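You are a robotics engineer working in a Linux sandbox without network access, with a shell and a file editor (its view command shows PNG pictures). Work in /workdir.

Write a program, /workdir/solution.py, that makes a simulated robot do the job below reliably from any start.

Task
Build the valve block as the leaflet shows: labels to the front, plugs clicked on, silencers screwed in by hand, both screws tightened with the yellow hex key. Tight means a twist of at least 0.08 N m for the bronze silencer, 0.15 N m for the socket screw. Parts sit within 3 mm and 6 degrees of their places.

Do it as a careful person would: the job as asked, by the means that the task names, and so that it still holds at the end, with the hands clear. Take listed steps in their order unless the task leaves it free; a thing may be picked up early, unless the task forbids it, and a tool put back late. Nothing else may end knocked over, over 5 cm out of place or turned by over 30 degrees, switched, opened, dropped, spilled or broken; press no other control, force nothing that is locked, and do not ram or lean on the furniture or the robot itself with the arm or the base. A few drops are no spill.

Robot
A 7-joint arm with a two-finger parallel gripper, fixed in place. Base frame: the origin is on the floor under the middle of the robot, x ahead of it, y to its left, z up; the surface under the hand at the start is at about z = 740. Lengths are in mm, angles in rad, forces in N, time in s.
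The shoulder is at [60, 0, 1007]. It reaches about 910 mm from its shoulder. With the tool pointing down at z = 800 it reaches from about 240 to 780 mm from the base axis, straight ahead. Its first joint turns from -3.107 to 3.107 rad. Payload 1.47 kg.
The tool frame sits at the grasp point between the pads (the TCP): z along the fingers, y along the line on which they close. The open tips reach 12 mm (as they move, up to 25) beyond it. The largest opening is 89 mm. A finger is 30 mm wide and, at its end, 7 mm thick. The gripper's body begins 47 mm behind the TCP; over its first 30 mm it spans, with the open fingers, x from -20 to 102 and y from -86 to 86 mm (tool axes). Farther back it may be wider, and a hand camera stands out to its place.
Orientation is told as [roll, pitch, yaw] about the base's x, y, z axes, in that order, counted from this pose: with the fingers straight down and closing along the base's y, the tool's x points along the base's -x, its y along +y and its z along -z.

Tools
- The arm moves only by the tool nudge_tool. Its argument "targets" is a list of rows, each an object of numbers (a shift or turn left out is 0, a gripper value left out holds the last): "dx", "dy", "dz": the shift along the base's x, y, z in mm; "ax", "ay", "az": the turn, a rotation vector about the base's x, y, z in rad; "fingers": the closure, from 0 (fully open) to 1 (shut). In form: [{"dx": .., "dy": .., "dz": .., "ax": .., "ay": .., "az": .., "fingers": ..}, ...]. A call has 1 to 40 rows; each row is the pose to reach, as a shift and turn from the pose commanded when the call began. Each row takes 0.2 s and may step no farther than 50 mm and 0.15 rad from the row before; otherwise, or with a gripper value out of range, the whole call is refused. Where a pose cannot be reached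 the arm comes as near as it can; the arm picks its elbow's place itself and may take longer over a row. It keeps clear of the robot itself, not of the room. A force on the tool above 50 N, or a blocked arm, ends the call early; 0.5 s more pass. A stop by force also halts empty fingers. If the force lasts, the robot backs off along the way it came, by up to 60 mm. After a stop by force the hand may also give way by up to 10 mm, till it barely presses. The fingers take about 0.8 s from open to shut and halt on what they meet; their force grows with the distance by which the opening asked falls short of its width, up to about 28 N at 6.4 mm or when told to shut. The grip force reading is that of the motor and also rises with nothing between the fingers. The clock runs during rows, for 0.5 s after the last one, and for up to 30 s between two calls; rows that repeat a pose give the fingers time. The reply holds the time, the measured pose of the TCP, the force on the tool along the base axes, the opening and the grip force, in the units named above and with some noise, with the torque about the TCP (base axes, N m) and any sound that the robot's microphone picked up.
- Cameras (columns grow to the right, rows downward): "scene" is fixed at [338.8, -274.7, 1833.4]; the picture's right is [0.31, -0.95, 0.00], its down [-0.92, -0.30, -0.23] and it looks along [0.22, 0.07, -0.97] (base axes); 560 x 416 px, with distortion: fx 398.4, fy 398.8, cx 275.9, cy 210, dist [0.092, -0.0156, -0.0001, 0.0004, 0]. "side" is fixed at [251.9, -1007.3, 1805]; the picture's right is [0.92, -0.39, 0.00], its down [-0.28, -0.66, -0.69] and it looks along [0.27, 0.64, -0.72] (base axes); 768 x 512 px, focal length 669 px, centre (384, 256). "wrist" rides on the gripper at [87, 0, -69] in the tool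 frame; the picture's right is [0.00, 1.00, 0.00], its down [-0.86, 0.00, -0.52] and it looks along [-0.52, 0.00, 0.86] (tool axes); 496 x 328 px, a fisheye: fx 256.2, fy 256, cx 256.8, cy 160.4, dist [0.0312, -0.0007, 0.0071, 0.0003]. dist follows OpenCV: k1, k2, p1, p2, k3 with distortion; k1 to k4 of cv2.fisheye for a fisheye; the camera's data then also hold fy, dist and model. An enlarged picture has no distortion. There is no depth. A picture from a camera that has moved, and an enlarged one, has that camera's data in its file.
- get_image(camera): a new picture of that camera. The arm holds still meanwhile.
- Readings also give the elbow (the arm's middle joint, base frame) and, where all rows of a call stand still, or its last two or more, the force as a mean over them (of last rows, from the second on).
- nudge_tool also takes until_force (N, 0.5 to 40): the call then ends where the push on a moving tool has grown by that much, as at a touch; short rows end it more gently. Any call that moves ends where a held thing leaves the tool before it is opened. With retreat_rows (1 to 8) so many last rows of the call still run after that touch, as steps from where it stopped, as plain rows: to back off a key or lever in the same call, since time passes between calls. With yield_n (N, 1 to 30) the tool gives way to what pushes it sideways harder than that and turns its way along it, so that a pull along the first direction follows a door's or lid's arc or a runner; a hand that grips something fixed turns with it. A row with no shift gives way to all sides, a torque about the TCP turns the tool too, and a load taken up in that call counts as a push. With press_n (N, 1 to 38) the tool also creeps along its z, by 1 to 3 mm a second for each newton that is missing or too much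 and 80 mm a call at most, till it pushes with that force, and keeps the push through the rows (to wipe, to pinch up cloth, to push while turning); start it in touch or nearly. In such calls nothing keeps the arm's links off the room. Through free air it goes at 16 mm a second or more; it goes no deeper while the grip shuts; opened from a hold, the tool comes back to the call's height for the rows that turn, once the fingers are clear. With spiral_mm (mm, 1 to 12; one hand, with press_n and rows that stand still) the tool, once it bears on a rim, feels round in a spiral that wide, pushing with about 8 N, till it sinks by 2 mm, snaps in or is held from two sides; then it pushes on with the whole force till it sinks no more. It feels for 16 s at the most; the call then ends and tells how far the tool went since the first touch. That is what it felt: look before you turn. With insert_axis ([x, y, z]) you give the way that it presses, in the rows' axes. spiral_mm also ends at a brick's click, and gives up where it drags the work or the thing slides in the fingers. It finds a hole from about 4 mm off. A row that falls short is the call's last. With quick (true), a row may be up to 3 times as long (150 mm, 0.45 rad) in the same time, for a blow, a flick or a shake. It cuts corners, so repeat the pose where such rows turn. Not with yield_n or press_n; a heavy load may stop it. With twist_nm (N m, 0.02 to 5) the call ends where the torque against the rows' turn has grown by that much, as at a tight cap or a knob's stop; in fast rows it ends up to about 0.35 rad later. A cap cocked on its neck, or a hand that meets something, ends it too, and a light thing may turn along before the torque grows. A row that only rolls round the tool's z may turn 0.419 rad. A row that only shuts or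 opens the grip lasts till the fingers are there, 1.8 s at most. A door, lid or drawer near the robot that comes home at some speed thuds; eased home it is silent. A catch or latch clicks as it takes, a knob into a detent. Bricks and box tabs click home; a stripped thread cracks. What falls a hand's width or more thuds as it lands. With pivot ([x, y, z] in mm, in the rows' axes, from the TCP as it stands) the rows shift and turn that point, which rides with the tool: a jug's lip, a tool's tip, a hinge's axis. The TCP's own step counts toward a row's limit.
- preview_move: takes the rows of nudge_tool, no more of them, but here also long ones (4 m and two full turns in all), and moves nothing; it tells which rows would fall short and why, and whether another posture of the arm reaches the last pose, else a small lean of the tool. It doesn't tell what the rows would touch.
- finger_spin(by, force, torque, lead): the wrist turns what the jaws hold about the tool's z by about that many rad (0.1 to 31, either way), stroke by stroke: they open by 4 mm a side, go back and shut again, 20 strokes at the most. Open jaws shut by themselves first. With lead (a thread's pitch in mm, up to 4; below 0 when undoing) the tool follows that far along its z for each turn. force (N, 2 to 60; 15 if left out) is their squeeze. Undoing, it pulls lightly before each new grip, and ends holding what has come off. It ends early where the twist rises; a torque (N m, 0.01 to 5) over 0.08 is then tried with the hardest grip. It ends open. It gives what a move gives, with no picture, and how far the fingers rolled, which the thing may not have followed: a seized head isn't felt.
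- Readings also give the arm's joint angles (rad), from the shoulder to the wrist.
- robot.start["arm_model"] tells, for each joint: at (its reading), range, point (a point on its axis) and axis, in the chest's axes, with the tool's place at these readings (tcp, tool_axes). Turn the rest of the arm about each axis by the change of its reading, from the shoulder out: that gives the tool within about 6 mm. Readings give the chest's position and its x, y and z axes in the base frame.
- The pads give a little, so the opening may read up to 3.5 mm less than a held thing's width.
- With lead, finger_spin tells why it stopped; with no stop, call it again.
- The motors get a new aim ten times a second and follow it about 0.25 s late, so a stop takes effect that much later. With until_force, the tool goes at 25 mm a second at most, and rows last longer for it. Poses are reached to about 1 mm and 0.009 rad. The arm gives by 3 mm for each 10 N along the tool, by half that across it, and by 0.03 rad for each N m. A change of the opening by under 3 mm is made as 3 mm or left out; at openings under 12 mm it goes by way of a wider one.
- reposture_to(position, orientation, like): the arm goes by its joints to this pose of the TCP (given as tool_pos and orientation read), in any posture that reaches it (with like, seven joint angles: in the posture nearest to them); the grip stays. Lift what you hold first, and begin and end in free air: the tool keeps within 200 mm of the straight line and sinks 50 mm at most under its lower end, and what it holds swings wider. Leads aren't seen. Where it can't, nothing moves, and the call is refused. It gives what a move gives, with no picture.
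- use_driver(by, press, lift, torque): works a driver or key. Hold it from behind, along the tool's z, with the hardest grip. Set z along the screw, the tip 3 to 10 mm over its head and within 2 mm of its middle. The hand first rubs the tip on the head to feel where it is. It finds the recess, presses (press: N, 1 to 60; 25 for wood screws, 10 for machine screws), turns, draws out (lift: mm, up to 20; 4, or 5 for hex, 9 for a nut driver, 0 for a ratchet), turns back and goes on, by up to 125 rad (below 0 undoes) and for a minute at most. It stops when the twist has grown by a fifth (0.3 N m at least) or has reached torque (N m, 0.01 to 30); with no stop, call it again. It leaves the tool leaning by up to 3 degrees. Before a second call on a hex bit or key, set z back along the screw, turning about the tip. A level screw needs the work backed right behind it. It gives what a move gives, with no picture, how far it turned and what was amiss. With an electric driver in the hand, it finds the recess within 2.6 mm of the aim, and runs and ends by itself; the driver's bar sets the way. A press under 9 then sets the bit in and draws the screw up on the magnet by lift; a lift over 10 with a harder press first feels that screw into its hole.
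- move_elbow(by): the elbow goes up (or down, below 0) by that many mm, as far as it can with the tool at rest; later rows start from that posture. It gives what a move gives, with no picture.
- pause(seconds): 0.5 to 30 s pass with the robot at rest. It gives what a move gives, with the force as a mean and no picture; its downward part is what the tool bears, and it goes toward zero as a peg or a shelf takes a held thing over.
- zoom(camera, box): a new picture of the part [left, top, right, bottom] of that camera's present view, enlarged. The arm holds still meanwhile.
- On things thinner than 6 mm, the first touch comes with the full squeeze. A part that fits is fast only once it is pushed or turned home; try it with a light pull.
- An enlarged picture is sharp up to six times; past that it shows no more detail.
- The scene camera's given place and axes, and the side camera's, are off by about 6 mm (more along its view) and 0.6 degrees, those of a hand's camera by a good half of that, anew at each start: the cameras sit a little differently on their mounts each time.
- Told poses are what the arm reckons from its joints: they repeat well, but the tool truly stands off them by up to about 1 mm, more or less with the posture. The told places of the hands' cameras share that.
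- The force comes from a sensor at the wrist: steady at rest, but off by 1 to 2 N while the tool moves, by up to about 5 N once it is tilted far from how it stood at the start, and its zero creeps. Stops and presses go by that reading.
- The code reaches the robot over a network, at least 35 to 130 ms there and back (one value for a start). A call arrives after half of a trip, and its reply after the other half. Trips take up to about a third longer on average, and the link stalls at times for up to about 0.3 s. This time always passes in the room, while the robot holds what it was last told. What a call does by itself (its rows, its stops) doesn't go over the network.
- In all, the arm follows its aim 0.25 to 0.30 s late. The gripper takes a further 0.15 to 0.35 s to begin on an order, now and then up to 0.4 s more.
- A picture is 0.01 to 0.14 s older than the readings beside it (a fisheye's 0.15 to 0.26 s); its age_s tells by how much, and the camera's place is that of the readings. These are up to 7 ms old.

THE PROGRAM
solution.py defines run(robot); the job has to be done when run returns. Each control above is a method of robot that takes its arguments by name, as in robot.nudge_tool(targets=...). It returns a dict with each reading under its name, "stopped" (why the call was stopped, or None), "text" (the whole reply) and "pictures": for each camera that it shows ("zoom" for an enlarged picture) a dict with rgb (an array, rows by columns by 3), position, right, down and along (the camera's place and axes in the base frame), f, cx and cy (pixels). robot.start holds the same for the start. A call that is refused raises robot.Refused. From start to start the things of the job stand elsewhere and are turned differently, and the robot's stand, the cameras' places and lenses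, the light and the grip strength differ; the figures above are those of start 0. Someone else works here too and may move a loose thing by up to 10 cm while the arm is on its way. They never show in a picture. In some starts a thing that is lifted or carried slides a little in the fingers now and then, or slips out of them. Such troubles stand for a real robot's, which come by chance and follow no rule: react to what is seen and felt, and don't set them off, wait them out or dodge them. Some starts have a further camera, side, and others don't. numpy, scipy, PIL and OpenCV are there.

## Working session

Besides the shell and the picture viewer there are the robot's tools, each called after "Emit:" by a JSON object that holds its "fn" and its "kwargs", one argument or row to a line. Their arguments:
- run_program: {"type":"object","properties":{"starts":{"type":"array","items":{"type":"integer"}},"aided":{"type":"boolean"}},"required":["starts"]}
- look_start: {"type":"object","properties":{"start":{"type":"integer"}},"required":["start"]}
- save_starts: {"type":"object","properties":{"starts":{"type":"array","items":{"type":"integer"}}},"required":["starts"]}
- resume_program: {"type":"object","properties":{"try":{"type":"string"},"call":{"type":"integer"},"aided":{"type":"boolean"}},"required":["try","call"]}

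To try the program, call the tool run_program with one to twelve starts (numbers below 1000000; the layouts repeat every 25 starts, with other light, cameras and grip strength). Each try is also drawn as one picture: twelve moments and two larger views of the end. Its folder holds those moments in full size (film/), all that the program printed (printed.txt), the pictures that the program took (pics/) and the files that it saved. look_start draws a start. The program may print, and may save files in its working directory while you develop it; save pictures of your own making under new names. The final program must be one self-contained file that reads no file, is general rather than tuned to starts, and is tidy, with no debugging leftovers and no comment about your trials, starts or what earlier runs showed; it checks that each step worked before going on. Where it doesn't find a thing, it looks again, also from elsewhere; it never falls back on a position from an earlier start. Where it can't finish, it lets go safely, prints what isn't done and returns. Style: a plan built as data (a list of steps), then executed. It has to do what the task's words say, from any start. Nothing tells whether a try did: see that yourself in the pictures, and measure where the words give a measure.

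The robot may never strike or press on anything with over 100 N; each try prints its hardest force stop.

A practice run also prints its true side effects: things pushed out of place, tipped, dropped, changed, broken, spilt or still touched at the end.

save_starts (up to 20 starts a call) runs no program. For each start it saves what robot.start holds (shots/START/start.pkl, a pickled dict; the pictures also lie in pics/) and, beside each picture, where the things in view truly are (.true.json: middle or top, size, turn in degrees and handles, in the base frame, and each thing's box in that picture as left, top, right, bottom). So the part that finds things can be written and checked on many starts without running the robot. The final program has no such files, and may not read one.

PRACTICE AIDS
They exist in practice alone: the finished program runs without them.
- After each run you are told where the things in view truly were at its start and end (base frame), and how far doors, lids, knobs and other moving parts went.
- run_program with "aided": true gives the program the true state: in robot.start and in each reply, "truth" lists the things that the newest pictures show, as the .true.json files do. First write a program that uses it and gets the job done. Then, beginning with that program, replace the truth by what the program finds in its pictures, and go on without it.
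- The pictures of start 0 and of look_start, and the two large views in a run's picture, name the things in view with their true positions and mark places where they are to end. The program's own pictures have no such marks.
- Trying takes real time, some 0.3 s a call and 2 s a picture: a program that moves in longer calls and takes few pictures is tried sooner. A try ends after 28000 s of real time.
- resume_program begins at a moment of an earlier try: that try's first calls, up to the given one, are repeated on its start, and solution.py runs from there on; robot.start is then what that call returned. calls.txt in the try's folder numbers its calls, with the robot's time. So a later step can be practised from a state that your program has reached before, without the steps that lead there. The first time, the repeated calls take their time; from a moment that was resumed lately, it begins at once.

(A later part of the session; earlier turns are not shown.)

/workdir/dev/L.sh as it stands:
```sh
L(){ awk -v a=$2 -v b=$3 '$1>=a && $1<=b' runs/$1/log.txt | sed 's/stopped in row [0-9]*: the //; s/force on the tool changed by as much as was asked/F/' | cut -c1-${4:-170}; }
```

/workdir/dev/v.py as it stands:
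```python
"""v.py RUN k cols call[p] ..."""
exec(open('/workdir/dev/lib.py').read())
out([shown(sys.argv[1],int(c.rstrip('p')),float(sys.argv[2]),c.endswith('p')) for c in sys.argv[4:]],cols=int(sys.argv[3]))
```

Emit:
{"fn": "run_program", "kwargs": {
  "starts": [403,405,409,411,413,414,415,416,418,420,423,424]
}}

```text
start 403: the program ran to its end; ended at 1205 s after 679 calls; force stops 0; side effects: none; picture: runs/042_start403/film.png
truly, at the start (base frame, mm): air valve middle [712.0, 275.0, 760.0], turned 81.0 degrees; air valve middle [660.0, 139.0, 760.0], turned -71.0 degrees; air valve middle [721.0, 94.0, 760.0], turned -89.0 degrees; blanking block middle [574.0, 289.0, 757.0], turned -7.0 degrees; clamp bar middle [433.0, -122.0, 747.0], turned 62.0 degrees; indicator plug middle [550.0, 186.0, 753.0], turned -109.0 degrees; indicator plug middle [603.0, 183.0, 753.0], turned -80.0 degrees; indicator plug middle [522.0, -12.0, 749.0], turned -19.0 degrees; bronze silencer middle [524.0, -375.0, 778.0], turned -55.0 degrees; socket screw middle [571.0, -444.0, 761.0], turned -55.0 degrees; bronze silencer middle [547.0, -409.0, 778.0], turned -55.0 degrees; socket screw middle [595.0, -479.0, 761.0], turned -55.0 degrees
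truly, at the end (base frame, mm): air valve middle [640.0, -146.0, 796.0], turned -90.0 degrees; air valve middle [640.0, -113.0, 796.0], turned -90.0 degrees; air valve middle [640.0, -82.0, 796.0], turned -90.0 degrees; blanking block middle [640.0, -178.0, 793.0], turned -90.0 degrees; clamp bar middle [627.0, -130.0, 817.0], turned 90.0 degrees; indicator plug middle [654.0, -82.0, 823.0], turned -90.0 degrees; indicator plug middle [654.0, -146.0, 823.0], turned 90.0 degrees; indicator plug middle [654.0, -113.0, 823.0], turned 90.0 degrees; bronze silencer middle [658.0, -28.0, 789.0], turned -64.0 degrees; socket screw middle [628.0, -52.0, 819.0], turned -1.0 degrees; bronze silencer middle [658.0, -232.0, 789.0], turned -21.0 degrees; socket screw middle [628.0, -208.0, 820.0], turned -2.0 degrees; leaflet middle [881.0, -18.0, 873.0], turned -91.0 degrees
[679] done

start 405: the program ran to its end; ended at 1277 s after 725 calls; force stops 0; side effects: none; picture: runs/042_start405/film.png
truly, at the start (base frame, mm): air valve middle [750.0, 154.0, 760.0], turned -98.0 degrees; air valve middle [689.0, 100.0, 760.0], turned -96.0 degrees; air valve middle [756.0, -14.0, 760.0], turned -145.0 degrees; blanking block middle [757.0, 214.0, 757.0], turned -57.0 degrees; clamp bar middle [440.0, -177.0, 747.0], turned -98.0 degrees; indicator plug middle [586.0, 155.0, 753.0], turned -41.0 degrees; indicator plug middle [520.0, 53.0, 753.0], turned -64.0 degrees; indicator plug middle [730.0, -95.0, 753.0], turned -130.0 degrees; bronze silencer middle [569.0, -376.0, 778.0], turned -114.0 degrees; socket screw middle [535.0, -452.0, 761.0], turned -114.0 degrees; bronze silencer middle [552.0, -414.0, 778.0], turned -114.0 degrees; socket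 screw middle [518.0, -491.0, 761.0], turned -114.0 degrees; t-handle hex key middle [702.0, -379.0, 801.0], turned -90.0 degrees; parts holder middle [544.0, -433.0, 753.0], turned -114.0 degrees; key holder middle [702.0, -379.0, 766.0], turned -90.0 degrees
truly, at the end (base frame, mm): air valve middle [641.0, -195.0, 796.0], turned -90.0 degrees; air valve middle [640.0, -164.0, 796.0], turned -90.0 degrees; air valve middle [640.0, -132.0, 796.0], turned -90.0 degrees; blanking block middle [641.0, -228.0, 793.0], turned -90.0 degrees; clamp bar middle [627.0, -180.0, 817.0], turned -90.0 degrees; indicator plug middle [655.0, -195.0, 823.0], turned -90.0 degrees; indicator plug middle [654.0, -164.0, 823.0], turned -90.0 degrees; indicator plug middle [654.0, -132.0, 823.0], turned 90.0 degrees; bronze silencer middle [658.0, -78.0, 789.0], turned -121.0 degrees; socket screw middle [628.0, -102.0, 819.0], turned -75.0 degrees; bronze silencer middle [658.0, -282.0, 789.0], turned 3.0 degrees; socket screw middle [628.0, -258.0, 820.0], turned -118.0 degrees
[209] put a valve on station 3: the valve slipped out of the fingers
[725] done

start 409: the program ran to its end; ended at 1464 s after 761 calls; force stops 0; side effects: none; picture: runs/042_start409/film.png
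truly, at the start (base frame, mm): air valve middle [757.0, 340.0, 760.0], turned -74.0 degrees; air valve middle [695.0, 270.0, 760.0], turned -113.0 degrees; air valve middle [723.0, 169.0, 760.0], turned -91.0 degrees; blanking block middle [670.0, 368.0, 757.0], turned -9.0 degrees; clamp bar middle [482.0, 246.0, 747.0], turned -139.0 degrees; indicator plug middle [592.0, 292.0, 753.0], turned -93.0 degrees; indicator plug middle [634.0, 228.0, 753.0], turned -58.0 degrees; indicator plug middle [501.0, 81.0, 753.0], turned -115.0 degrees; bronze silencer middle [537.0, -258.0, 778.0], turned -55.0 degrees; socket screw middle [585.0, -326.0, 761.0], turned -55.0 degrees; bronze silencer middle [561.0, -292.0, 778.0], turned -55.0 degrees; socket screw middle [609.0, -361.0, 761.0], turned -55.0 degrees; t-handle hex key middle [725.0, -220.0, 801.0], turned -106.0 degrees; key holder middle [725.0, -220.0, 766.0], turned -106.0 degrees; parts holder middle [573.0, -309.0, 753.0], turned -55.0 degrees; leaflet middle [900.0, 58.0, 873.0], turned -97.0 degrees
truly, at the end (base frame, mm): air valve middle [641.0, -46.0, 796.0], turned -90.0 degrees; air valve middle [640.0, -13.0, 796.0], turned -90.0 degrees; air valve middle [640.0, 18.0, 796.0], turned -90.0 degrees; blanking block middle [640.0, -78.0, 793.0], turned -90.0 degrees; clamp bar middle [627.0, -29.0, 817.0], turned 90.0 degrees; indicator plug middle [654.0, -46.0, 823.0], turned 90.0 degrees; indicator plug middle [654.0, -13.0, 823.0], turned -90.0 degrees; indicator plug middle [654.0, 18.0, 823.0], turned -90.0 degrees; bronze silencer middle [658.0, 72.0, 789.0], turned -21.0 degrees; socket screw middle [628.0, -108.0, 820.0], turned -64.0 degrees; bronze silencer middle [658.0, -132.0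, 789.0], turned 25.0 degrees; socket screw middle [628.0, 48.0, 819.0], turned -13.0 degrees; t-handle hex key middle [723.0, -221.0, 801.0], turned -105.0 degrees; key holder middle [725.0, -220.0, 766.0], turned -106.0 degrees; parts holder middle [573.0, -309.0, 753.0], turned -55.0 degrees; leaflet middle [900.0, 58.0, 873.0], turned -97.0 degrees
[36] start the left silencer in its port: the silencer slipped out of the fingers
[379] start the left screw in its post: the screw slipped out of the fingers
[463] start the right screw in its post: there is no room to look from
[463] start the right screw in its post: there is no room to look from
[463] start the right screw in its post: there is no room to look from
[761] done

start 411: the program ran to its end; ended at 1280 s after 734 calls; force stops 0; side effects: none; picture: runs/042_start411/film.png
truly, at the start (base frame, mm): air valve middle [800.0, 235.0, 760.0], turned -104.0 degrees; air valve middle [666.0, 238.0, 760.0], turned -94.0 degrees; air valve middle [695.0, 161.0, 760.0], turned -57.0 degrees; blanking block middle [538.0, 389.0, 757.0], turned 62.0 degrees; clamp bar middle [415.0, -46.0, 747.0], turned 122.0 degrees; indicator plug middle [503.0, 135.0, 749.0], turned 144.0 degrees; indicator plug middle [504.0, 196.0, 753.0], turned -74.0 degrees; indicator plug middle [560.0, 111.0, 753.0], turned -66.0 degrees; bronze silencer middle [528.0, -201.0, 778.0], turned -56.0 degrees; socket screw middle [576.0, -270.0, 761.0], turned -56.0 degrees; bronze silencer middle [552.0, -235.0, 778.0], turned -56.0 degrees; socket screw middle [599.0, -305.0, 761.0], turned -56.0 degrees
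truly, at the end (base frame, mm): air valve middle [640.0, -96.0, 796.0], turned -90.0 degrees; air valve middle [640.0, -64.0, 796.0], turned -90.0 degrees; air valve middle [640.0, -31.0, 796.0], turned -90.0 degrees; blanking block middle [640.0, -128.0, 793.0], turned -90.0 degrees; clamp bar middle [627.0, -79.0, 817.0], turned 90.0 degrees; indicator plug middle [654.0, -96.0, 823.0], turned -90.0 degrees; indicator plug middle [654.0, -31.0, 823.0], turned -90.0 degrees; indicator plug middle [654.0, -64.0, 823.0], turned 90.0 degrees; bronze silencer middle [658.0, 22.0, 789.0], turned -44.0 degrees; socket screw middle [628.0, -2.0, 819.0], turned -11.0 degrees; bronze silencer middle [658.0, -182.0, 789.0], turned -14.0 degrees; socket screw middle [628.0, -158.0, 820.0], turned -25.0 degrees; parts holder middle [563.0, -252.0, 753.0], turned -56.0 degrees; leaflet middle [896.0, -40.0, 873.0], turned -85.0 degrees
[222] put a valve on station 3: the valve slipped out of the fingers
[733] done

start 413: the program ran to its end; ended at 1340 s after 719 calls; force stops 0; side effects: none; picture: runs/042_start413/film.png
truly, at the start (base frame, mm): air valve middle [775.0, 364.0, 760.0], turned -78.0 degrees; air valve middle [792.0, 255.0, 760.0], turned -74.0 degrees; air valve middle [676.0, 204.0, 760.0], turned -103.0 degrees; blanking block middle [542.0, 445.0, 757.0], turned -39.0 degrees; clamp bar middle [412.0, 195.0, 747.0], turned 93.0 degrees; indicator plug middle [671.0, 345.0, 753.0], turned -53.0 degrees; indicator plug middle [639.0, 278.0, 749.0], turned 48.0 degrees; indicator plug middle [539.0, 117.0, 753.0], turned -90.0 degrees; bronze silencer middle [472.0, -114.0, 778.0], turned -68.0 degrees; socket screw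 middle [503.0, -192.0, 761.0], turned -68.0 degrees; bronze silencer middle [488.0, -153.0, 778.0], turned -68.0 degrees; socket screw middle [519.0, -231.0, 761.0], turned -68.0 degrees; parts holder middle [496.0, -172.0, 753.0], turned -68.0 degrees; t-handle hex key middle [696.0, -199.0, 801.0], turned -128.0 degrees; key holder middle [696.0, -199.0, 766.0], turned -128.0 degrees
truly, at the end (base frame, mm): air valve middle [640.0, 4.0, 796.0], turned -90.0 degrees; air valve middle [640.0, 37.0, 796.0], turned -90.0 degrees; air valve middle [640.0, 69.0, 796.0], turned -90.0 degrees; blanking block middle [640.0, -28.0, 793.0], turned -90.0 degrees; clamp bar middle [627.0, 21.0, 817.0], turned 90.0 degrees; indicator plug middle [654.0, 37.0, 823.0], turned -90.0 degrees; indicator plug middle [654.0, 4.0, 823.0], turned 90.0 degrees; indicator plug middle [654.0, 69.0, 823.0], turned -90.0 degrees; bronze silencer middle [658.0, 122.0, 789.0], turned -62.0 degrees; socket screw middle [628.0, 98.0, 819.0], turned -1.0 degrees; bronze silencer middle [658.0, -82.0, 789.0], turned -26.0 degrees; socket screw middle [628.0, -58.0, 820.0], turned -67.0 degrees; t-handle hex key middle [694.0, -198.0, 801.0], turned -128.0 degrees; parts holder middle [496.0, -172.0, 753.0], turned -68.0 degrees; key holder middle [696.0, -199.0, 766.0], turned -128.0 degrees; leaflet middle [903.0, -6.0, 873.0], turned -90.0 degrees
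[179] put a valve on station 2: the valve slipped out of the fingers
[719] done

start 414: the program ran to its end; ended at 1284 s after 712 calls; force stops 0; side effects: none; picture: runs/042_start414/film.png
truly, at the start (base frame, mm): air valve middle [673.0, 271.0, 760.0], turned -108.0 degrees; air valve middle [787.0, 131.0, 760.0], turned 144.0 degrees; air valve middle [658.0, 126.0, 760.0], turned -73.0 degrees; blanking block middle [749.0, 380.0, 757.0], turned -122.0 degrees; clamp bar middle [451.0, 64.0, 747.0], turned -177.0 degrees; indicator plug middle [481.0, 264.0, 749.0], turned 4.0 degrees; indicator plug middle [530.0, 178.0, 753.0], turned -110.0 degrees; indicator plug middle [577.0, 145.0, 753.0], turned -81.0 degrees; bronze silencer middle [517.0, -331.0, 778.0], turned -50.0 degrees; socket screw middle [571.0, -396.0, 761.0], turned -50.0 degrees; bronze silencer middle [544.0, -364.0, 778.0], turned -50.0 degrees; socket screw middle [597.0, -428.0, 761.0], turned -50.0 degrees
truly, at the end (base frame, mm): air valve middle [640.0, -96.0, 796.0], turned -90.0 degrees; air valve middle [640.0, -63.0, 796.0], turned -90.0 degrees; air valve middle [640.0, -32.0, 796.0], turned -90.0 degrees; blanking block middle [640.0, -128.0, 793.0], turned -90.0 degrees; clamp bar middle [627.0, -80.0, 817.0], turned 90.0 degrees; indicator plug middle [654.0, -96.0, 823.0], turned 90.0 degrees; indicator plug middle [654.0, -32.0, 823.0], turned -90.0 degrees; indicator plug middle [654.0, -64.0, 823.0], turned -90.0 degrees; bronze silencer middle [658.0, 22.0, 789.0], turned -59.0 degrees; socket screw middle [628.0, -2.0, 819.0], turned 31.0 degrees; bronze silencer middle [658.0, -182.0, 789.0], turned 48.0 degrees; socket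 screw middle [628.0, -158.0, 820.0], turned -29.0 degrees; t-handle hex key middle [724.0, -283.0, 801.0], turned -81.0 degrees
[286] put the blanking block on station 4: the blanking block slipped out of the fingers
[712] done

start 415: the program ran to its end; ended at 1380 s after 810 calls; force stops 0; side effects: none; picture: runs/042_start415/film.png
truly, at the start (base frame, mm): air valve middle [669.0, 177.0, 760.0], turned -93.0 degrees; air valve middle [758.0, 95.0, 760.0], turned -100.0 degrees; air valve middle [682.0, 25.0, 760.0], turned 12.0 degrees; blanking block middle [680.0, 297.0, 757.0], turned 123.0 degrees; clamp bar middle [456.0, -55.0, 747.0], turned 156.0 degrees; indicator plug middle [596.0, 144.0, 753.0], turned -106.0 degrees; indicator plug middle [547.0, 126.0, 753.0], turned -112.0 degrees; indicator plug middle [733.0, 23.0, 753.0], turned -79.0 degrees; bronze silencer middle [522.0, -313.0, 778.0], turned -64.0 degrees; socket screw middle [559.0, -389.0, 761.0], turned -64.0 degrees; bronze silencer middle [540.0, -351.0, 778.0], turned -64.0 degrees; socket screw middle [577.0, -427.0, 761.0], turned -64.0 degrees; parts holder middle [550.0, -370.0, 753.0], turned -64.0 degrees; t-handle hex key middle [702.0, -488.0, 801.0], turned -103.0 degrees; key holder middle [701.0, -488.0, 766.0], turned -103.0 degrees
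truly, at the end (base frame, mm): air valve middle [641.0, -196.0, 796.0], turned -90.0 degrees; air valve middle [641.0, -164.0, 796.0], turned -90.0 degrees; air valve middle [640.0, -132.0, 796.0], turned -90.0 degrees; blanking block middle [640.0, -228.0, 793.0], turned -90.0 degrees; clamp bar middle [627.0, -180.0, 817.0], turned 90.0 degrees; indicator plug middle [655.0, -196.0, 823.0], turned 90.0 degrees; indicator plug middle [654.0, -132.0, 823.0], turned -90.0 degrees; indicator plug middle [655.0, -164.0, 823.0], turned -90.0 degrees; bronze silencer middle [658.0, -78.0, 789.0], turned -63.0 degrees; socket screw middle [628.0, -102.0, 819.0], turned -13.0 degrees; bronze silencer middle [658.0, -282.0, 789.0], turned 125.0 degrees; socket screw middle [628.0, -258.0, 820.0], turned -69.0 degrees
[92] start the right silencer in its port: the silencer slipped out of the fingers
[669] tighten the left screw with the key: the hex key has slid in the fingers
[810] done

start 416: the program ran to its end; ended at 1294 s after 696 calls; force stops 0; side effects: none; picture: runs/042_start416/film.png
truly, at the start (base frame, mm): air valve middle [687.0, 197.0, 760.0], turned -125.0 degrees; air valve middle [711.0, 133.0, 760.0], turned -73.0 degrees; air valve middle [687.0, 23.0, 760.0], turned 169.0 degrees; blanking block middle [593.0, 237.0, 757.0], turned -21.0 degrees; clamp bar middle [430.0, -191.0, 747.0], turned -30.0 degrees; indicator plug middle [531.0, 137.0, 749.0], turned -53.0 degrees; indicator plug middle [473.0, -15.0, 753.0], turned -125.0 degrees; indicator plug middle [582.0, 21.0, 753.0], turned -127.0 degrees; bronze silencer middle [485.0, -338.0, 778.0], turned -97.0 degrees; socket screw middle [475.0, -421.0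, 761.0], turned -97.0 degrees; bronze silencer middle [480.0, -380.0, 778.0], turned -97.0 degrees; socket screw middle [470.0, -463.0, 761.0], turned -97.0 degrees; parts holder middle [478.0, -400.0, 753.0], turned -97.0 degrees; t-handle hex key middle [647.0, -392.0, 801.0], turned -97.0 degrees
truly, at the end (base frame, mm): air valve middle [640.0, -196.0, 796.0], turned -90.0 degrees; air valve middle [640.0, -164.0, 796.0], turned -90.0 degrees; air valve middle [640.0, -132.0, 796.0], turned -89.0 degrees; blanking block middle [641.0, -228.0, 793.0], turned -90.0 degrees; clamp bar middle [627.0, -179.0, 817.0], turned -90.0 degrees; indicator plug middle [654.0, -196.0, 823.0], turned 90.0 degrees; indicator plug middle [654.0, -164.0, 823.0], turned 90.0 degrees; indicator plug middle [654.0, -132.0, 823.0], turned 91.0 degrees; bronze silencer middle [658.0, -78.0, 789.0], turned -61.0 degrees; socket screw middle [628.0, -102.0, 819.0], turned 52.0 degrees; bronze silencer middle [658.0, -282.0, 789.0], turned -6.0 degrees; socket screw middle [628.0, -258.0, 820.0], turned -102.0 degrees; leaflet middle [891.0, -108.0, 873.0], turned -81.0 degrees
[234] put the blanking block on station 4: the blanking block slipped out of the fingers
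[295] put a plug on valve 1: the plug slipped out of the fingers
[696] done

start 418: the program ran to its end; ended at 1652 s after 880 calls; force stops 0; side effects: none; picture: runs/042_start418/film.png
truly, at the start (base frame, mm): air valve middle [753.0, 155.0, 760.0], turned -107.0 degrees; air valve middle [740.0, 99.0, 760.0], turned -71.0 degrees; air valve middle [664.0, 69.0, 760.0], turned -85.0 degrees; blanking block middle [602.0, 308.0, 757.0], turned -95.0 degrees; clamp bar middle [463.0, -148.0, 747.0], turned 105.0 degrees; indicator plug middle [672.0, 184.0, 753.0], turned -114.0 degrees; indicator plug middle [687.0, 14.0, 749.0], turned 102.0 degrees; indicator plug middle [484.0, 30.0, 749.0], turned 101.0 degrees; bronze silencer middle [504.0, -340.0, 778.0], turned -124.0 degrees; socket screw middle [457.0, -410.0, 761.0], turned -124.0 degrees; bronze silencer middle [481.0, -375.0, 778.0], turned -124.0 degrees; socket screw middle [433.0, -444.0, 761.0], turned -124.0 degrees
truly, at the end (base frame, mm): air valve middle [641.0, -196.0, 796.0], turned -90.0 degrees; air valve middle [641.0, -164.0, 796.0], turned -90.0 degrees; air valve middle [641.0, -131.0, 796.0], turned -90.0 degrees; blanking block middle [640.0, -228.0, 793.0], turned -90.0 degrees; clamp bar middle [628.0, -181.0, 817.0], turned 90.0 degrees; indicator plug middle [655.0, -131.0, 823.0], turned -90.0 degrees; indicator plug middle [655.0, -164.0, 823.0], turned -90.0 degrees; indicator plug middle [655.0, -196.0, 823.0], turned -90.0 degrees; bronze silencer middle [658.0, -78.0, 789.0], turned -122.0 degrees; socket screw middle [627.0, -261.0, 826.0], turned -72.0 degrees; bronze silencer middle [658.0, -282.0, 789.0], turned -21.0 degrees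; socket screw middle [628.0, -102.0, 820.0], turned 87.0 degrees
[404] start the left screw in its post: the screw met something over its seat
[410] start the left screw in its post: the screw met something over its seat
[527] start the right screw in its post: the screw is not on its seat
[567] start the right screw in its post: the screw is not where it was
[568] start the right screw in its post: it found no way there; nothing moved
[602] start the right screw in its post: the screw is not where it was
[603] start the right screw in its post: it found no way there; nothing moved
[617] start the right screw in its post: the screw is not where it was
[651] start the right screw in its post: the screw is not where it was
[682] start the right screw in its post: there is no way to get at the screw
[688] start the right screw in its post: the screw is not where it was
[724] start the right screw in its post: the screw is not where it was
[758] start the right screw in its post: the screw is not where it was
[799] start the right screw in its post: the screw is not where it was
[803] start the right screw in its post: it found no way there; nothing moved
[832] start the right screw in its post: the screw is not where it was
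[869] start the right screw in its post: the screw is not where it was
[870] start the right screw in its post: it found no way there; nothing moved
[872] Not done from step 18 start the right screw in its post

start 420: the program ran to its end; ended at 1288 s after 690 calls; force stops 0; side effects: none; picture: runs/042_start420/film.png
truly, at the start (base frame, mm): air valve middle [653.0, 244.0, 760.0], turned -84.0 degrees; air valve middle [799.0, 152.0, 760.0], turned -63.0 degrees; air valve middle [659.0, 106.0, 760.0], turned -76.0 degrees; blanking block middle [638.0, 378.0, 757.0], turned 149.0 degrees; clamp bar middle [756.0, -15.0, 747.0], turned 103.0 degrees; indicator plug middle [545.0, 165.0, 749.0], turned -115.0 degrees; indicator plug middle [467.0, 80.0, 753.0], turned -85.0 degrees; indicator plug middle [544.0, 20.0, 753.0], turned -117.0 degrees; bronze silencer middle [488.0, -277.0, 778.0], turned -88.0 degrees; socket screw middle [490.0, -361.0, 761.0], turned -88.0 degrees; bronze silencer middle [489.0, -319.0, 778.0], turned -88.0 degrees; socket screw middle [492.0, -403.0, 761.0], turned -88.0 degrees; parts holder middle [490.0, -340.0, 753.0], turned -88.0 degrees; t-handle hex key middle [669.0, -358.0, 801.0], turned -81.0 degrees; key holder middle [669.0, -358.0, 766.0], turned -81.0 degrees
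truly, at the end (base frame, mm): air valve middle [640.0, -64.0, 796.0], turned -91.0 degrees; air valve middle [640.0, -96.0, 796.0], turned -90.0 degrees; air valve middle [640.0, -32.0, 796.0], turned -90.0 degrees; blanking block middle [640.0, -128.0, 793.0], turned -90.0 degrees; clamp bar middle [627.0, -80.0, 817.0], turned -90.0 degrees; indicator plug middle [654.0, -96.0, 823.0], turned 90.0 degrees; indicator plug middle [654.0, -32.0, 823.0], turned -90.0 degrees; indicator plug middle [654.0, -64.0, 823.0], turned 89.0 degrees; bronze silencer middle [658.0, 22.0, 789.0], turned -76.0 degrees; socket screw middle [628.0, -2.0, 819.0], turned 4.0 degrees; bronze silencer middle [658.0, -182.0, 789.0], turned -43.0 degrees; socket screw middle [628.0, -158.0, 820.0], turned -80.0 degrees; t-handle hex key middle [669.0, -359.0, 801.0], turned -81.0 degrees
[288] put a plug on valve 2: the plug is not where it was
[690] done

start 423: the program ran to its end; ended at 1248 s after 695 calls; force stops 0; side effects: none; picture: runs/042_start423/film.png
truly, at the start (base frame, mm): air valve middle [787.0, 107.0, 760.0], turned -129.0 degrees; air valve middle [717.0, 138.0, 760.0], turned -107.0 degrees; air valve middle [655.0, 7.0, 760.0], turned -83.0 degrees; blanking block middle [565.0, 297.0, 757.0], turned -45.0 degrees; clamp bar middle [410.0, -188.0, 747.0], turned -164.0 degrees; indicator plug middle [598.0, 133.0, 753.0], turned -79.0 degrees; indicator plug middle [598.0, 74.0, 753.0], turned -85.0 degrees; indicator plug middle [504.0, -2.0, 753.0], turned -115.0 degrees; bronze silencer middle [449.0, -337.0, 778.0], turned -69.0 degrees; socket screw middle [479.0, -415.0, 761.0], turned -69.0 degrees; bronze silencer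 middle [464.0, -376.0, 778.0], turned -69.0 degrees; socket screw middle [495.0, -454.0, 761.0], turned -69.0 degrees; parts holder middle [472.0, -396.0, 753.0], turned -69.0 degrees; t-handle hex key middle [725.0, -357.0, 801.0], turned -112.0 degrees
truly, at the end (base frame, mm): air valve middle [641.0, -195.0, 796.0], turned -90.0 degrees; air valve middle [641.0, -164.0, 796.0], turned -90.0 degrees; air valve middle [640.0, -132.0, 796.0], turned -90.0 degrees; blanking block middle [640.0, -228.0, 793.0], turned -90.0 degrees; clamp bar middle [627.0, -180.0, 817.0], turned 90.0 degrees; indicator plug middle [654.0, -195.0, 823.0], turned 90.0 degrees; indicator plug middle [655.0, -164.0, 823.0], turned 90.0 degrees; indicator plug middle [654.0, -132.0, 823.0], turned -90.0 degrees; bronze silencer middle [658.0, -78.0, 789.0], turned -51.0 degrees; socket screw middle [628.0, -102.0, 819.0], turned 8.0 degrees; bronze silencer middle [658.0, -282.0, 789.0], turned 38.0 degrees; socket screw middle [628.0, -258.0, 820.0], turned -70.0 degrees
[695] done

start 424: the program ran to its end; ended at 1297 s after 716 calls; force stops 0; side effects: none; picture: runs/042_start424/film.png
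truly, at the start (base frame, mm): air valve middle [667.0, 390.0, 760.0], turned -18.0 degrees; air valve middle [655.0, 294.0, 760.0], turned -102.0 degrees; air valve middle [687.0, 210.0, 760.0], turned 3.0 degrees; blanking block middle [561.0, 503.0, 757.0], turned -169.0 degrees; clamp bar middle [435.0, 68.0, 747.0], turned -162.0 degrees; indicator plug middle [527.0, 370.0, 753.0], turned -55.0 degrees; indicator plug middle [536.0, 179.0, 753.0], turned -70.0 degrees; indicator plug middle [559.0, 242.0, 753.0], turned -76.0 degrees; bronze silencer middle [544.0, -144.0, 778.0], turned -90.0 degrees; socket screw middle [544.0, -228.0, 761.0], turned -90.0 degrees; bronze silencer middle [544.0, -186.0, 778.0], turned -90.0 degrees; socket screw middle [544.0, -270.0, 761.0], turned -90.0 degrees
truly, at the end (base frame, mm): air valve middle [640.0, 4.0, 796.0], turned -90.0 degrees; air valve middle [640.0, 36.0, 796.0], turned -90.0 degrees; air valve middle [640.0, 68.0, 796.0], turned -90.0 degrees; blanking block middle [640.0, -28.0, 793.0], turned -90.0 degrees; clamp bar middle [627.0, 20.0, 817.0], turned 90.0 degrees; indicator plug middle [654.0, 4.0, 823.0], turned 90.0 degrees; indicator plug middle [654.0, 68.0, 823.0], turned -90.0 degrees; indicator plug middle [654.0, 36.0, 823.0], turned 90.0 degrees; bronze silencer middle [658.0, 122.0, 789.0], turned -83.0 degrees; socket screw middle [628.0, 98.0, 819.0], turned 29.0 degrees; bronze silencer middle [658.0, -82.0, 789.0], turned -61.0 degrees; socket screw middle [628.0, -58.0, 820.0], turned -85.0 degrees; parts holder middle [544.0, -207.0, 753.0], turned -90.0 degrees; t-handle hex key middle [757.0, -267.0, 801.0], turned -122.0 degrees; leaflet middle [878.0, 74.0, 873.0],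 turned -87.0 degrees
[201] put a valve on station 3: the valve slipped out of the fingers
[213] put a valve on station 3: the valve slipped out of the fingers
[354] put a plug on valve 3: the plug slipped out of the fingers
[716] done
```

```bash
cd /workdir; . dev/L.sh; L 042_start418 385 700 210 | grep -v " base \| over " | head -120
```

```text
 386  696.2 tap [-0.3  0.3  0. ] [-0.76  0.08  3.97] [-0.4 -0.4 -1.3]
 387  698.1 pushed [-0.43  0.19  0.76] [-1.   0.2  2. ]
 388  699.7 home 0.627 False
 391  702.0 measured clamp bar [-0.96 -0.06 -0.02] [ 0.55  0.56 -0.53][-0.004 -0.002 -0.003] P(a4326 s1.00 p0.99 e1.00 m956)
 391  702.0 ==== step 16 start the left screw in its post cpu 83
 393  705.7 examined screw <[ 456.8 -409.2  766.1] yaw 3.00 zz 1.00> P(a179 s1.00 p1.00 e0.99 m91) [(0, 0), (0, 0), (1, 0)]
 393  705.7 pick screw <[ 456.8 -409.2  766.1] yaw 2.72 zz 1.00> 13 <[ 0.  0. 27.] yaw 1.57 zz -1.00> None
 396  710.6 before closing P(a183 s1.00 p0.99 e0.98 m91) 0.244
 400  720.4 held 0 [0.27 0.05 0.03][ 0.    -0.042  0.   ] P(a237 s1.00 p0.97 e0.86 m100) P(a237 s1.00 p0.97 e0.86 m100)
 403  724.1 rim 6.882 None
 406  726.6 held 0 [-0.04 -0.01  0.02][ 0.    -0.015 -0.   ] P(a235 s1.00 p0.96 e0.83 m93) P(a235 s1.00 p0.96 e0.83 m93)
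 409  730.2 rim 7.221 None
 416  736.7 held 0 [-0.01  0.03  0.02][-0.    -0.001 -0.   ] P(a235 s1.00 p1.00 e0.85 m99) P(a235 s1.00 p1.00 e0.85 m99)
 419  740.4 rim 3.962 None
 420  740.4 held 0 [-0.05 -0.01  0.02][-0.001  0.002 -0.   ] P(a235 s1.00 p0.99 e0.82 m93) P(a235 s1.00 p0.99 e0.82 m93)
 422  745.0 tap [0. 0. 0.] [-0.11  0.22  5.26] [ 0.1  0.1 -1. ]
 426  750.5 examined screw <[ 433.5 -444.5  766.2] yaw -2.89 zz 1.00> P(a179 s1.00 p0.94 e0.97 m87) [(0, 0), (0, 0), (1, 0)]
 426  750.5 pick screw <[ 433.6 -444.5  766.2] yaw -0.49 zz 1.00> 13 <[ 0.  0. 27.] yaw 1.57 zz -1.00> None
 429  755.7 before closing P(a183 s1.00 p0.77 e0.90 m70) 1.365
 433  764.0 held 0 [ 0.11  0.05 -0.08][ 0.    -0.008  0.   ] P(a241 s1.00 p0.92 e0.78 m81) P(a241 s1.00 p0.92 e0.78 m81)
 436  768.0 rim 3.840 None
 437  768.0 held 0 [-0.6   0.    0.01][ 0.     0.028 -0.   ] P(a243 s1.00 p0.93 e0.88 m105) P(a243 s1.00 p0.93 e0.88 m105)
 440  773.0 tap [0. 0. 0.] [-0.45 -0.43  6.84] [ 1.5 -0.2 -3.8]
 440  773.0 home 6.883 False
 442  779.2 wind 3.000 0.009 [-3.1  0.8 -2. ] None
 445  781.5 measured screw [-0.23  0.25 -0.02] [ 0.16 -0.28  0.01][-0.001 -0.002 -0.001] P(a198 s1.00 p0.72 e0.96 m80)
 445  781.5 ==== step 17 run the left screw down cpu 91
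 448  786.9 measured screw [ 0.34 -0.37  0.01] [-0.03 -0.27  6.17][ 0.    -0.001  0.005] P(a196 s1.00 p0.84 e0.92 m80)
 453  797.8 wind 3.796 -0.001 [ 0.3 -0.3 -1.3] None
 458  811.3 wind 3.796 -0.010 [ 0.1 -0.1 -1. ] None
 463  825.4 wind 3.796 0.010 [ 0.9 -0.6 -1.1] None
 468  839.5 wind 3.796 -0.009 [-2.   2.  -0.2] None
 473  853.1 wind 3.796 -0.019 [-2.3  1.7 -0.8] None
 478  866.2 wind 3.796 -0.010 [-0.2 -0.6 -0.9] None
 483  878.4 wind 3.191 0.010 [-2.4  1.9 -1.2] None
 489  886.6 measured screw [0.21 0.16 0.  ] [-0.02 -0.26  1.13][ 0.    -0.001  0.005] P(a182 s1.00 p0.80 e0.98 m83)
 489  886.6 ==== step 18 start the right screw in its post cpu 92
 491  889.9 examined screw <[ 502.  -340.9  765.9] yaw -2.04 zz 1.00> P(a179 s1.00 p0.70 e0.74 m43) []
 491  889.9 pick screw <[ 502.  -340.9  766. ] yaw -0.62 zz 1.00> 13 <[ 0.  0. 27.] yaw 1.57 zz -1.00> None
 494  894.9 before closing P(a182 s1.00 p0.66 e0.68 m33) 2.719
 498  900.5 held 0 [-0.09 -0.03  0.1 ][ 0.   -0.01 -0.  ] P(a242 s1.00 p1.00 e0.72 m74) P(a242 s1.00 p1.00 e0.72 m74)
 501  904.9 rim 4.096 None
 502  904.9 held 0 [-0.14  0.01  0.09][0.    0.004 0.   ] P(a242 s1.00 p1.00 e0.73 m76) P(a242 s1.00 p1.00 e0.73 m76)
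 505  909.9 tap [0. 0. 0.] [-0.6  -0.02 12.17] [ 0.1 -0.1 -0.2]
 506  911.9 pushed [ 0.3  -0.62 11.97] [ 0.1 -0.1  0.1]
 508  912.8 held 0 [-1.45 -0.03 -0.11][-0.     0.054 -0.   ] P(a244 s0.99 p0.94 e0.67 m60) P(a244 s0.99 p0.94 e0.67 m60)
 511  917.9 tap [0.3 0.  0. ] [-0.48 -0.1  12.13] [-0.3 -0.1 -0.7]
 512  920.0 pushed [ 0.49 -0.39 12.03] [-0.2 -0.4 -0.8]
 514  921.0 held 0 [-0.27 -0.03 -0.07][-0.001  0.062  0.   ] P(a250 s0.99 p0.91 e0.71 m69) P(a250 s0.99 p0.91 e0.71 m69)
 516  926.7 tap [0.9 0.  0. ] [ 1.34 -0.09  2.44] [-0.1 -0.8 -0.2]
 516  926.7 home 2.457 False
 518  932.9 wind 3.000 0.001 [ 0.8  3.2 -0.1] None
 521  935.2 measured screw [-1.02 -0.34  0.01] [ 1.69 -2.06 -0.18][ 0.007 -0.008 -0.005] P(a183 s1.00 p0.82 e0.47 m8)
 524  937.8 measured screw [-0.49 -0.31 -0.  ] [ 1.91 -0.73 -0.2 ][ 0.004 -0.005 -0.007] P(a184 s1.00 p0.71 e0.34 m-15)
 527  941.4 measured screw [-0.08 -0.51  0.02] [ 2.13 -0.35  0.37][ 0.001  0.008 -0.001] P(a184 s1.00 p0.81 e0.50 m12)
 527  941.4 !! start the right screw in its post: the screw is not on its seat
 558  992.6 noticed screw <[179.6 -94.7 746.3] yaw -0.09 zz 0.15> P(a251 s1.00 p0.96 e0.64 m49)
 564 1006.6 examined screw <[170.5 -53.1 746.3] yaw -3.13 zz 0.15> P(a123 s0.52 p0.93 e0.54 m15) []
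 567 1016.3 !! start the right screw in its post: the screw is not where it was
 567 1016.3 REFUSED reposture_to it found no way there; nothing moved
 568 1022.0 REFUSED reposture_to it found no way there; nothing moved
 568 1022.0 !! start the right screw in its post: it found no way there; nothing moved
 593 1064.3 noticed screw <[179.7 -93.  746.3] yaw -0.04 zz 0.15> P(a238 s0.94 p0.99 e0.74 m58)
 599 1078.0 examined screw <[171.  -51.3 746.3] yaw 3.14 zz 0.15> P(a122 s0.51 p0.91 e0.58 m18) []
 602 1087.4 !! start the right screw in its post: the screw is not where it was
 602 1087.4 REFUSED reposture_to it found no way there; nothing moved
 603 1093.3 REFUSED reposture_to it found no way there; nothing moved
 603 1093.3 !! start the right screw in its post: it found no way there; nothing moved
 611 1103.9 noticed screw <[236.4 447.2 746.3] yaw 1.53 zz 0.15> P(a250 s0.98 p0.81 e0.65 m52)
 617 1113.7 !! start the right screw in its post: the screw is not where it was
 646 1164.1 noticed screw <[ 641.5 -369.1  746.3] yaw 1.53 zz 0.15> P(a182 s1.00 p0.86 e0.82 m94)
 651 1193.0 !! start the right screw in its post: the screw is not where it was
 679 1244.6 noticed screw <[ 651.6 -376.5  746.3] yaw 0.96 zz 0.15> P(a162 s0.63 p0.97 e0.63 m51)
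 682 1267.7 examined screw <[ 619.5 -397.6  778.7] yaw 0.83 zz -0.95> P(a38 s1.00 p0.87 e0.89 m2) []
 682 1267.7 !! start the right screw in its post: there is no way to get at the screw
 688 1280.0 !! start the right screw in its post: the screw is not where it was
```

```bash
cd /workdir; . dev/L.sh; L 042_start409 372 500 210 | grep -v " base \| over " | head -60
```

```text
 372  711.3 examined screw <[ 584.3 -326.2  766.1] yaw -1.91 zz 1.00> P(a180 s1.00 p0.99 e0.98 m91) [(0, 0), (0, 0), (0, 0), (0, 0), (0, 0), (1, 0)]
 372  711.3 pick screw <[ 584.3 -326.2  766.1] yaw 3.12 zz 1.00> 13 <[ 0.  0. 27.] yaw 1.57 zz -1.00> None
 375  716.4 before closing P(a182 s1.00 p0.99 e0.97 m89) 0.171
 378  723.6 >> heard: thud
 378  723.6 >> held thing left the tool
 379  724.7 !! start the left screw in its post: the screw slipped out of the fingers
 399  763.9 noticed screw <[1039.9   15.6  746.3] yaw -0.54 zz 0.15> P(a189 s1.00 p0.95 e0.67 m62)
 401  769.7 examined screw <[ 608.2 -360.2  766. ] yaw -3.02 zz 1.00> P(a180 s1.00 p0.99 e0.97 m90) [(0, 0), (1, 0), (1, 0), (1, 0), (1, 0), (2, 0)]
 401  769.7 pick screw <[ 608.2 -360.2  766. ] yaw -3.12 zz 1.00> 13 <[ 0.  0. 27.] yaw 1.57 zz -1.00> None
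 404  774.8 before closing P(a183 s1.00 p0.99 e0.97 m88) 0.148
 408  786.7 held 0 [ 0.2   0.37 -0.07][ 0.    -0.016  0.   ] P(a235 s0.96 p0.94 e0.63 m47) P(a235 s0.96 p0.94 e0.63 m47)
 411  791.5 rim 4.185 None
 412  791.5 held 0 [-0.02  0.02 -0.08][ 0.    -0.001  0.   ] P(a235 s0.96 p0.94 e0.67 m54) P(a235 s0.96 p0.94 e0.67 m54)
 415  797.7 tap [0. 0. 0.] [-0.23 -1.19  6.47] [-0.4  0.1 -0.3]
 415  797.7 home 6.501 False
 417  804.0 wind 3.000 -0.005 [-3.2 -0.6  1.1] None
 420  806.5 measured screw [-0.34 -0.1  -0.  ] [ 0.22 -0.11  0.07][-0.002 -0.003  0.001] P(a194 s1.00 p0.75 e0.95 m78)
 420  806.5 ==== step 17 run the left screw down cpu 91
 423  812.3 measured screw [ 0.39 -0.05 -0.  ] [-0.02 -0.12  5.83][-0.     0.    -0.001] P(a201 s1.00 p0.92 e0.89 m78)
 428  823.7 wind 3.796 -0.028 [-0.7 -0.8  0.1] None
 433  838.4 wind 3.796 0.009 [-3.6 -0.2 -0.1] None
 438  852.6 wind 3.796 0.011 [-2.  -3.   0.7] None
 443  866.5 wind 3.796 0.009 [-3.5 -0.9  0.1] None
 448  880.7 wind 3.796 -0.009 [-1.2  0.2 -0.1] None
 453  895.8 wind 3.796 -0.030 [ 0.   0.  -0.1] None
 458  907.6 wind 1.521 -0.001 [-4.2 -0.9  0.9] None
 463  913.5 measured screw [ 0.06 -0.31 -0.01] [-0.02 -0.07  1.19][-0.    -0.    -0.001] P(a183 s1.00 p0.84 e0.97 m83)
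 463  913.5 ==== step 18 start the right screw in its post cpu 92
 463  913.5 !! start the right screw in its post: there is no room to look from
 463  913.5 !! start the right screw in its post: there is no room to look from
 463  913.5 !! start the right screw in its post: there is no room to look from
 486  959.4 noticed screw <[ 633.4 -162.5  752.3] yaw 2.93 zz 0.15> P(a245 s1.00 p0.96 e0.66 m66)
 489  975.9 examined screw <[ 633.5 -166.5  749.8] yaw -3.07 zz 0.57> P(a241 s1.00 p0.89 e0.90 m104) [(56, 8), (57, 8), (65, 28), (66, 28), (73, 12), (80, 11), (83, 29), (84, 34), (84, 29), (89, 26), (90, 29), 
 491 1000.2 examined screw <[ 633.2 -165.8  749.8] yaw 3.03 zz 0.57> P(a241 s1.00 p0.90 e0.91 m123) [(3, 0), (138, 8), (151, 28), (161, 29), (169, 12), (169, 34), (170, 12), (186, 28), (187, 28), (192, 28), (21
 491 1000.2 pick screw <[ 633.2 -165.9  749.8] yaw 3.08 zz 0.57> 13 <[ 0.  24.   6.3] yaw 1.57 zz -0.50> <[ 622.8 -237.2  746.3] yaw -0.79 zz 0.15>
 494 1027.2 before closing P(a253 s1.00 p0.85 e0.77 m92) 1.120
 500 1037.3 held 0 [-0.47  0.34  0.03][ 0.     0.036 -0.   ] P(a252 s0.99 p0.98 e0.78 m101) P(a252 s0.99 p0.98 e0.78 m101)
```

```bash
cd /workdir; . dev/L.sh; L 042_start418 396 422 210; L 042_start418 494 530 210; sed -n '398,412p;500,520p' runs/042_start418/calls.txt | cut -c1-260; python3 dev/v.py 042_start418 1 4 491 494 498 502 508 514 521 524 527
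```

```text
 396  710.6 before closing P(a183 s1.00 p0.99 e0.98 m91) 0.244
 400  720.4 base clamp bar [ 0.51 -1.14  0.05] P(a2103 s0.62 p0.93 e0.99 m404)
 400  720.4 held 0 [0.27 0.05 0.03][ 0.    -0.042  0.   ] P(a237 s1.00 p0.97 e0.86 m100) P(a237 s1.00 p0.97 e0.86 m100)
 403  724.1 rim 6.882 None
 404  725.2 !! start the left screw in its post: the screw met something over its seat
 406  726.6 base clamp bar [ 0.12 -1.09  0.03] P(a1945 s0.56 p0.94 e0.98 m386)
 406  726.6 held 0 [-0.04 -0.01  0.02][ 0.    -0.015 -0.   ] P(a235 s1.00 p0.96 e0.83 m93) P(a235 s1.00 p0.96 e0.83 m93)
 409  730.2 rim 7.221 None
 410  731.3 !! start the left screw in its post: the screw met something over its seat
 416  736.7 base parts holder [ 0.03 -1.24  0.01] P(a3858 s0.52 p0.99 e0.98 m701)
 416  736.7 held 0 [-0.01  0.03  0.02][-0.    -0.001 -0.   ] P(a235 s1.00 p1.00 e0.85 m99) P(a235 s1.00 p1.00 e0.85 m99)
 419  740.4 rim 3.962 None
 420  740.4 base parts holder [-0.04 -1.56  0.02] P(a3592 s0.48 p0.99 e0.97 m673)
 420  740.4 held 0 [-0.05 -0.01  0.02][-0.001  0.002 -0.   ] P(a235 s1.00 p0.99 e0.82 m93) P(a235 s1.00 p0.99 e0.82 m93)
 421  741.5 over [0. 0. 0.] [-0.21  0.12 19.96]
 422  745.0 tap [0. 0. 0.] [-0.11  0.22  5.26] [ 0.1  0.1 -1. ]
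 494  894.9 before closing P(a182 s1.00 p0.66 e0.68 m33) 2.719
 498  900.5 base clamp bar [ 0.51 -2.01  0.01] P(a760 s0.18 p0.93 e0.97 m166)
 498  900.5 held 0 [-0.09 -0.03  0.1 ][ 0.   -0.01 -0.  ] P(a242 s1.00 p1.00 e0.72 m74) P(a242 s1.00 p1.00 e0.72 m74)
 501  904.9 rim 4.096 None
 502  904.9 base clamp bar [-0.06 -0.95  0.02] P(a572 s0.14 p0.91 e0.97 m153)
 502  904.9 held 0 [-0.14  0.01  0.09][0.    0.004 0.   ] P(a242 s1.00 p1.00 e0.73 m76) P(a242 s1.00 p1.00 e0.73 m76)
 504  907.6 over [0. 0. 0.] [-0.8   0.08 19.27]
 505  909.9 tap [0. 0. 0.] [-0.6  -0.02 12.17] [ 0.1 -0.1 -0.2]
 506  911.9 pushed [ 0.3  -0.62 11.97] [ 0.1 -0.1  0.1]
 508  912.8 base clamp bar [ 0.09 -1.41  0.02] P(a604 s0.15 p0.92 e0.98 m155)
 508  912.8 held 0 [-1.45 -0.03 -0.11][-0.     0.054 -0.   ] P(a244 s0.99 p0.94 e0.67 m60) P(a244 s0.99 p0.94 e0.67 m60)
 510  915.6 over [0.3 0.  0. ] [-0.38 -0.3  19.33]
 511  917.9 tap [0.3 0.  0. ] [-0.48 -0.1  12.13] [-0.3 -0.1 -0.7]
 512  920.0 pushed [ 0.49 -0.39 12.03] [-0.2 -0.4 -0.8]
 514  921.0 base clamp bar [ 0.1  -1.19  0.01] P(a633 s0.16 p0.93 e0.97 m134)
 514  921.0 held 0 [-0.27 -0.03 -0.07][-0.001  0.062  0.   ] P(a250 s0.99 p0.91 e0.71 m69) P(a250 s0.99 p0.91 e0.71 m69)
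 515  922.8 over [0.9 0.  0. ] [ 0.73 -0.11 19.62]
 516  926.7 tap [0.9 0.  0. ] [ 1.34 -0.09  2.44] [-0.1 -0.8 -0.2]
 516  926.7 home 2.457 False
 518  932.9 wind 3.000 0.001 [ 0.8  3.2 -0.1] None
 521  935.2 measured screw [-1.02 -0.34  0.01] [ 1.69 -2.06 -0.18][ 0.007 -0.008 -0.005] P(a183 s1.00 p0.82 e0.47 m8)
 524  937.8 measured screw [-0.49 -0.31 -0.  ] [ 1.91 -0.73 -0.2 ][ 0.004 -0.005 -0.007] P(a184 s1.00 p0.71 e0.34 m-15)
 527  941.4 measured screw [-0.08 -0.51  0.02] [ 2.13 -0.35  0.37][ 0.001  0.008 -0.001] P(a184 s1.00 p0.81 e0.50 m12)
 527  941.4 !! start the right screw in its post: the screw is not on its seat
398 713.2 s nudge_tool
399 720.4 s nudge_tool
400 720.5 s zoom
401 721.6 s nudge_tool
402 722.5 s nudge_tool
403 724.1 s nudge_tool
404 725.2 s nudge_tool
405 726.6 s nudge_tool
406 726.6 s zoom
407 727.7 s nudge_tool
408 728.6 s nudge_tool
409 730.2 s nudge_tool
410 731.3 s nudge_tool
411 733.0 s reposture_to
412 734.0 s nudge_tool
500 903.3 s nudge_tool
501 904.9 s nudge_tool
502 904.9 s zoom
503 906.7 s nudge_tool
504 907.6 s nudge_tool
505 909.9 s nudge_tool
506 911.9 s nudge_tool
507 912.8 s nudge_tool
508 912.9 s zoom
509 914.6 s nudge_tool
510 915.6 s nudge_tool
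511 917.9 s nudge_tool
512 920.0 s nudge_tool
513 921.0 s nudge_tool
514 921.0 s zoom
515 922.8 s nudge_tool
516 926.7 s nudge_tool
517 927.7 s nudge_tool
518 932.9 s nudge_tool
519 934.1 s nudge_tool
520 935.2 s nudge_tool
```

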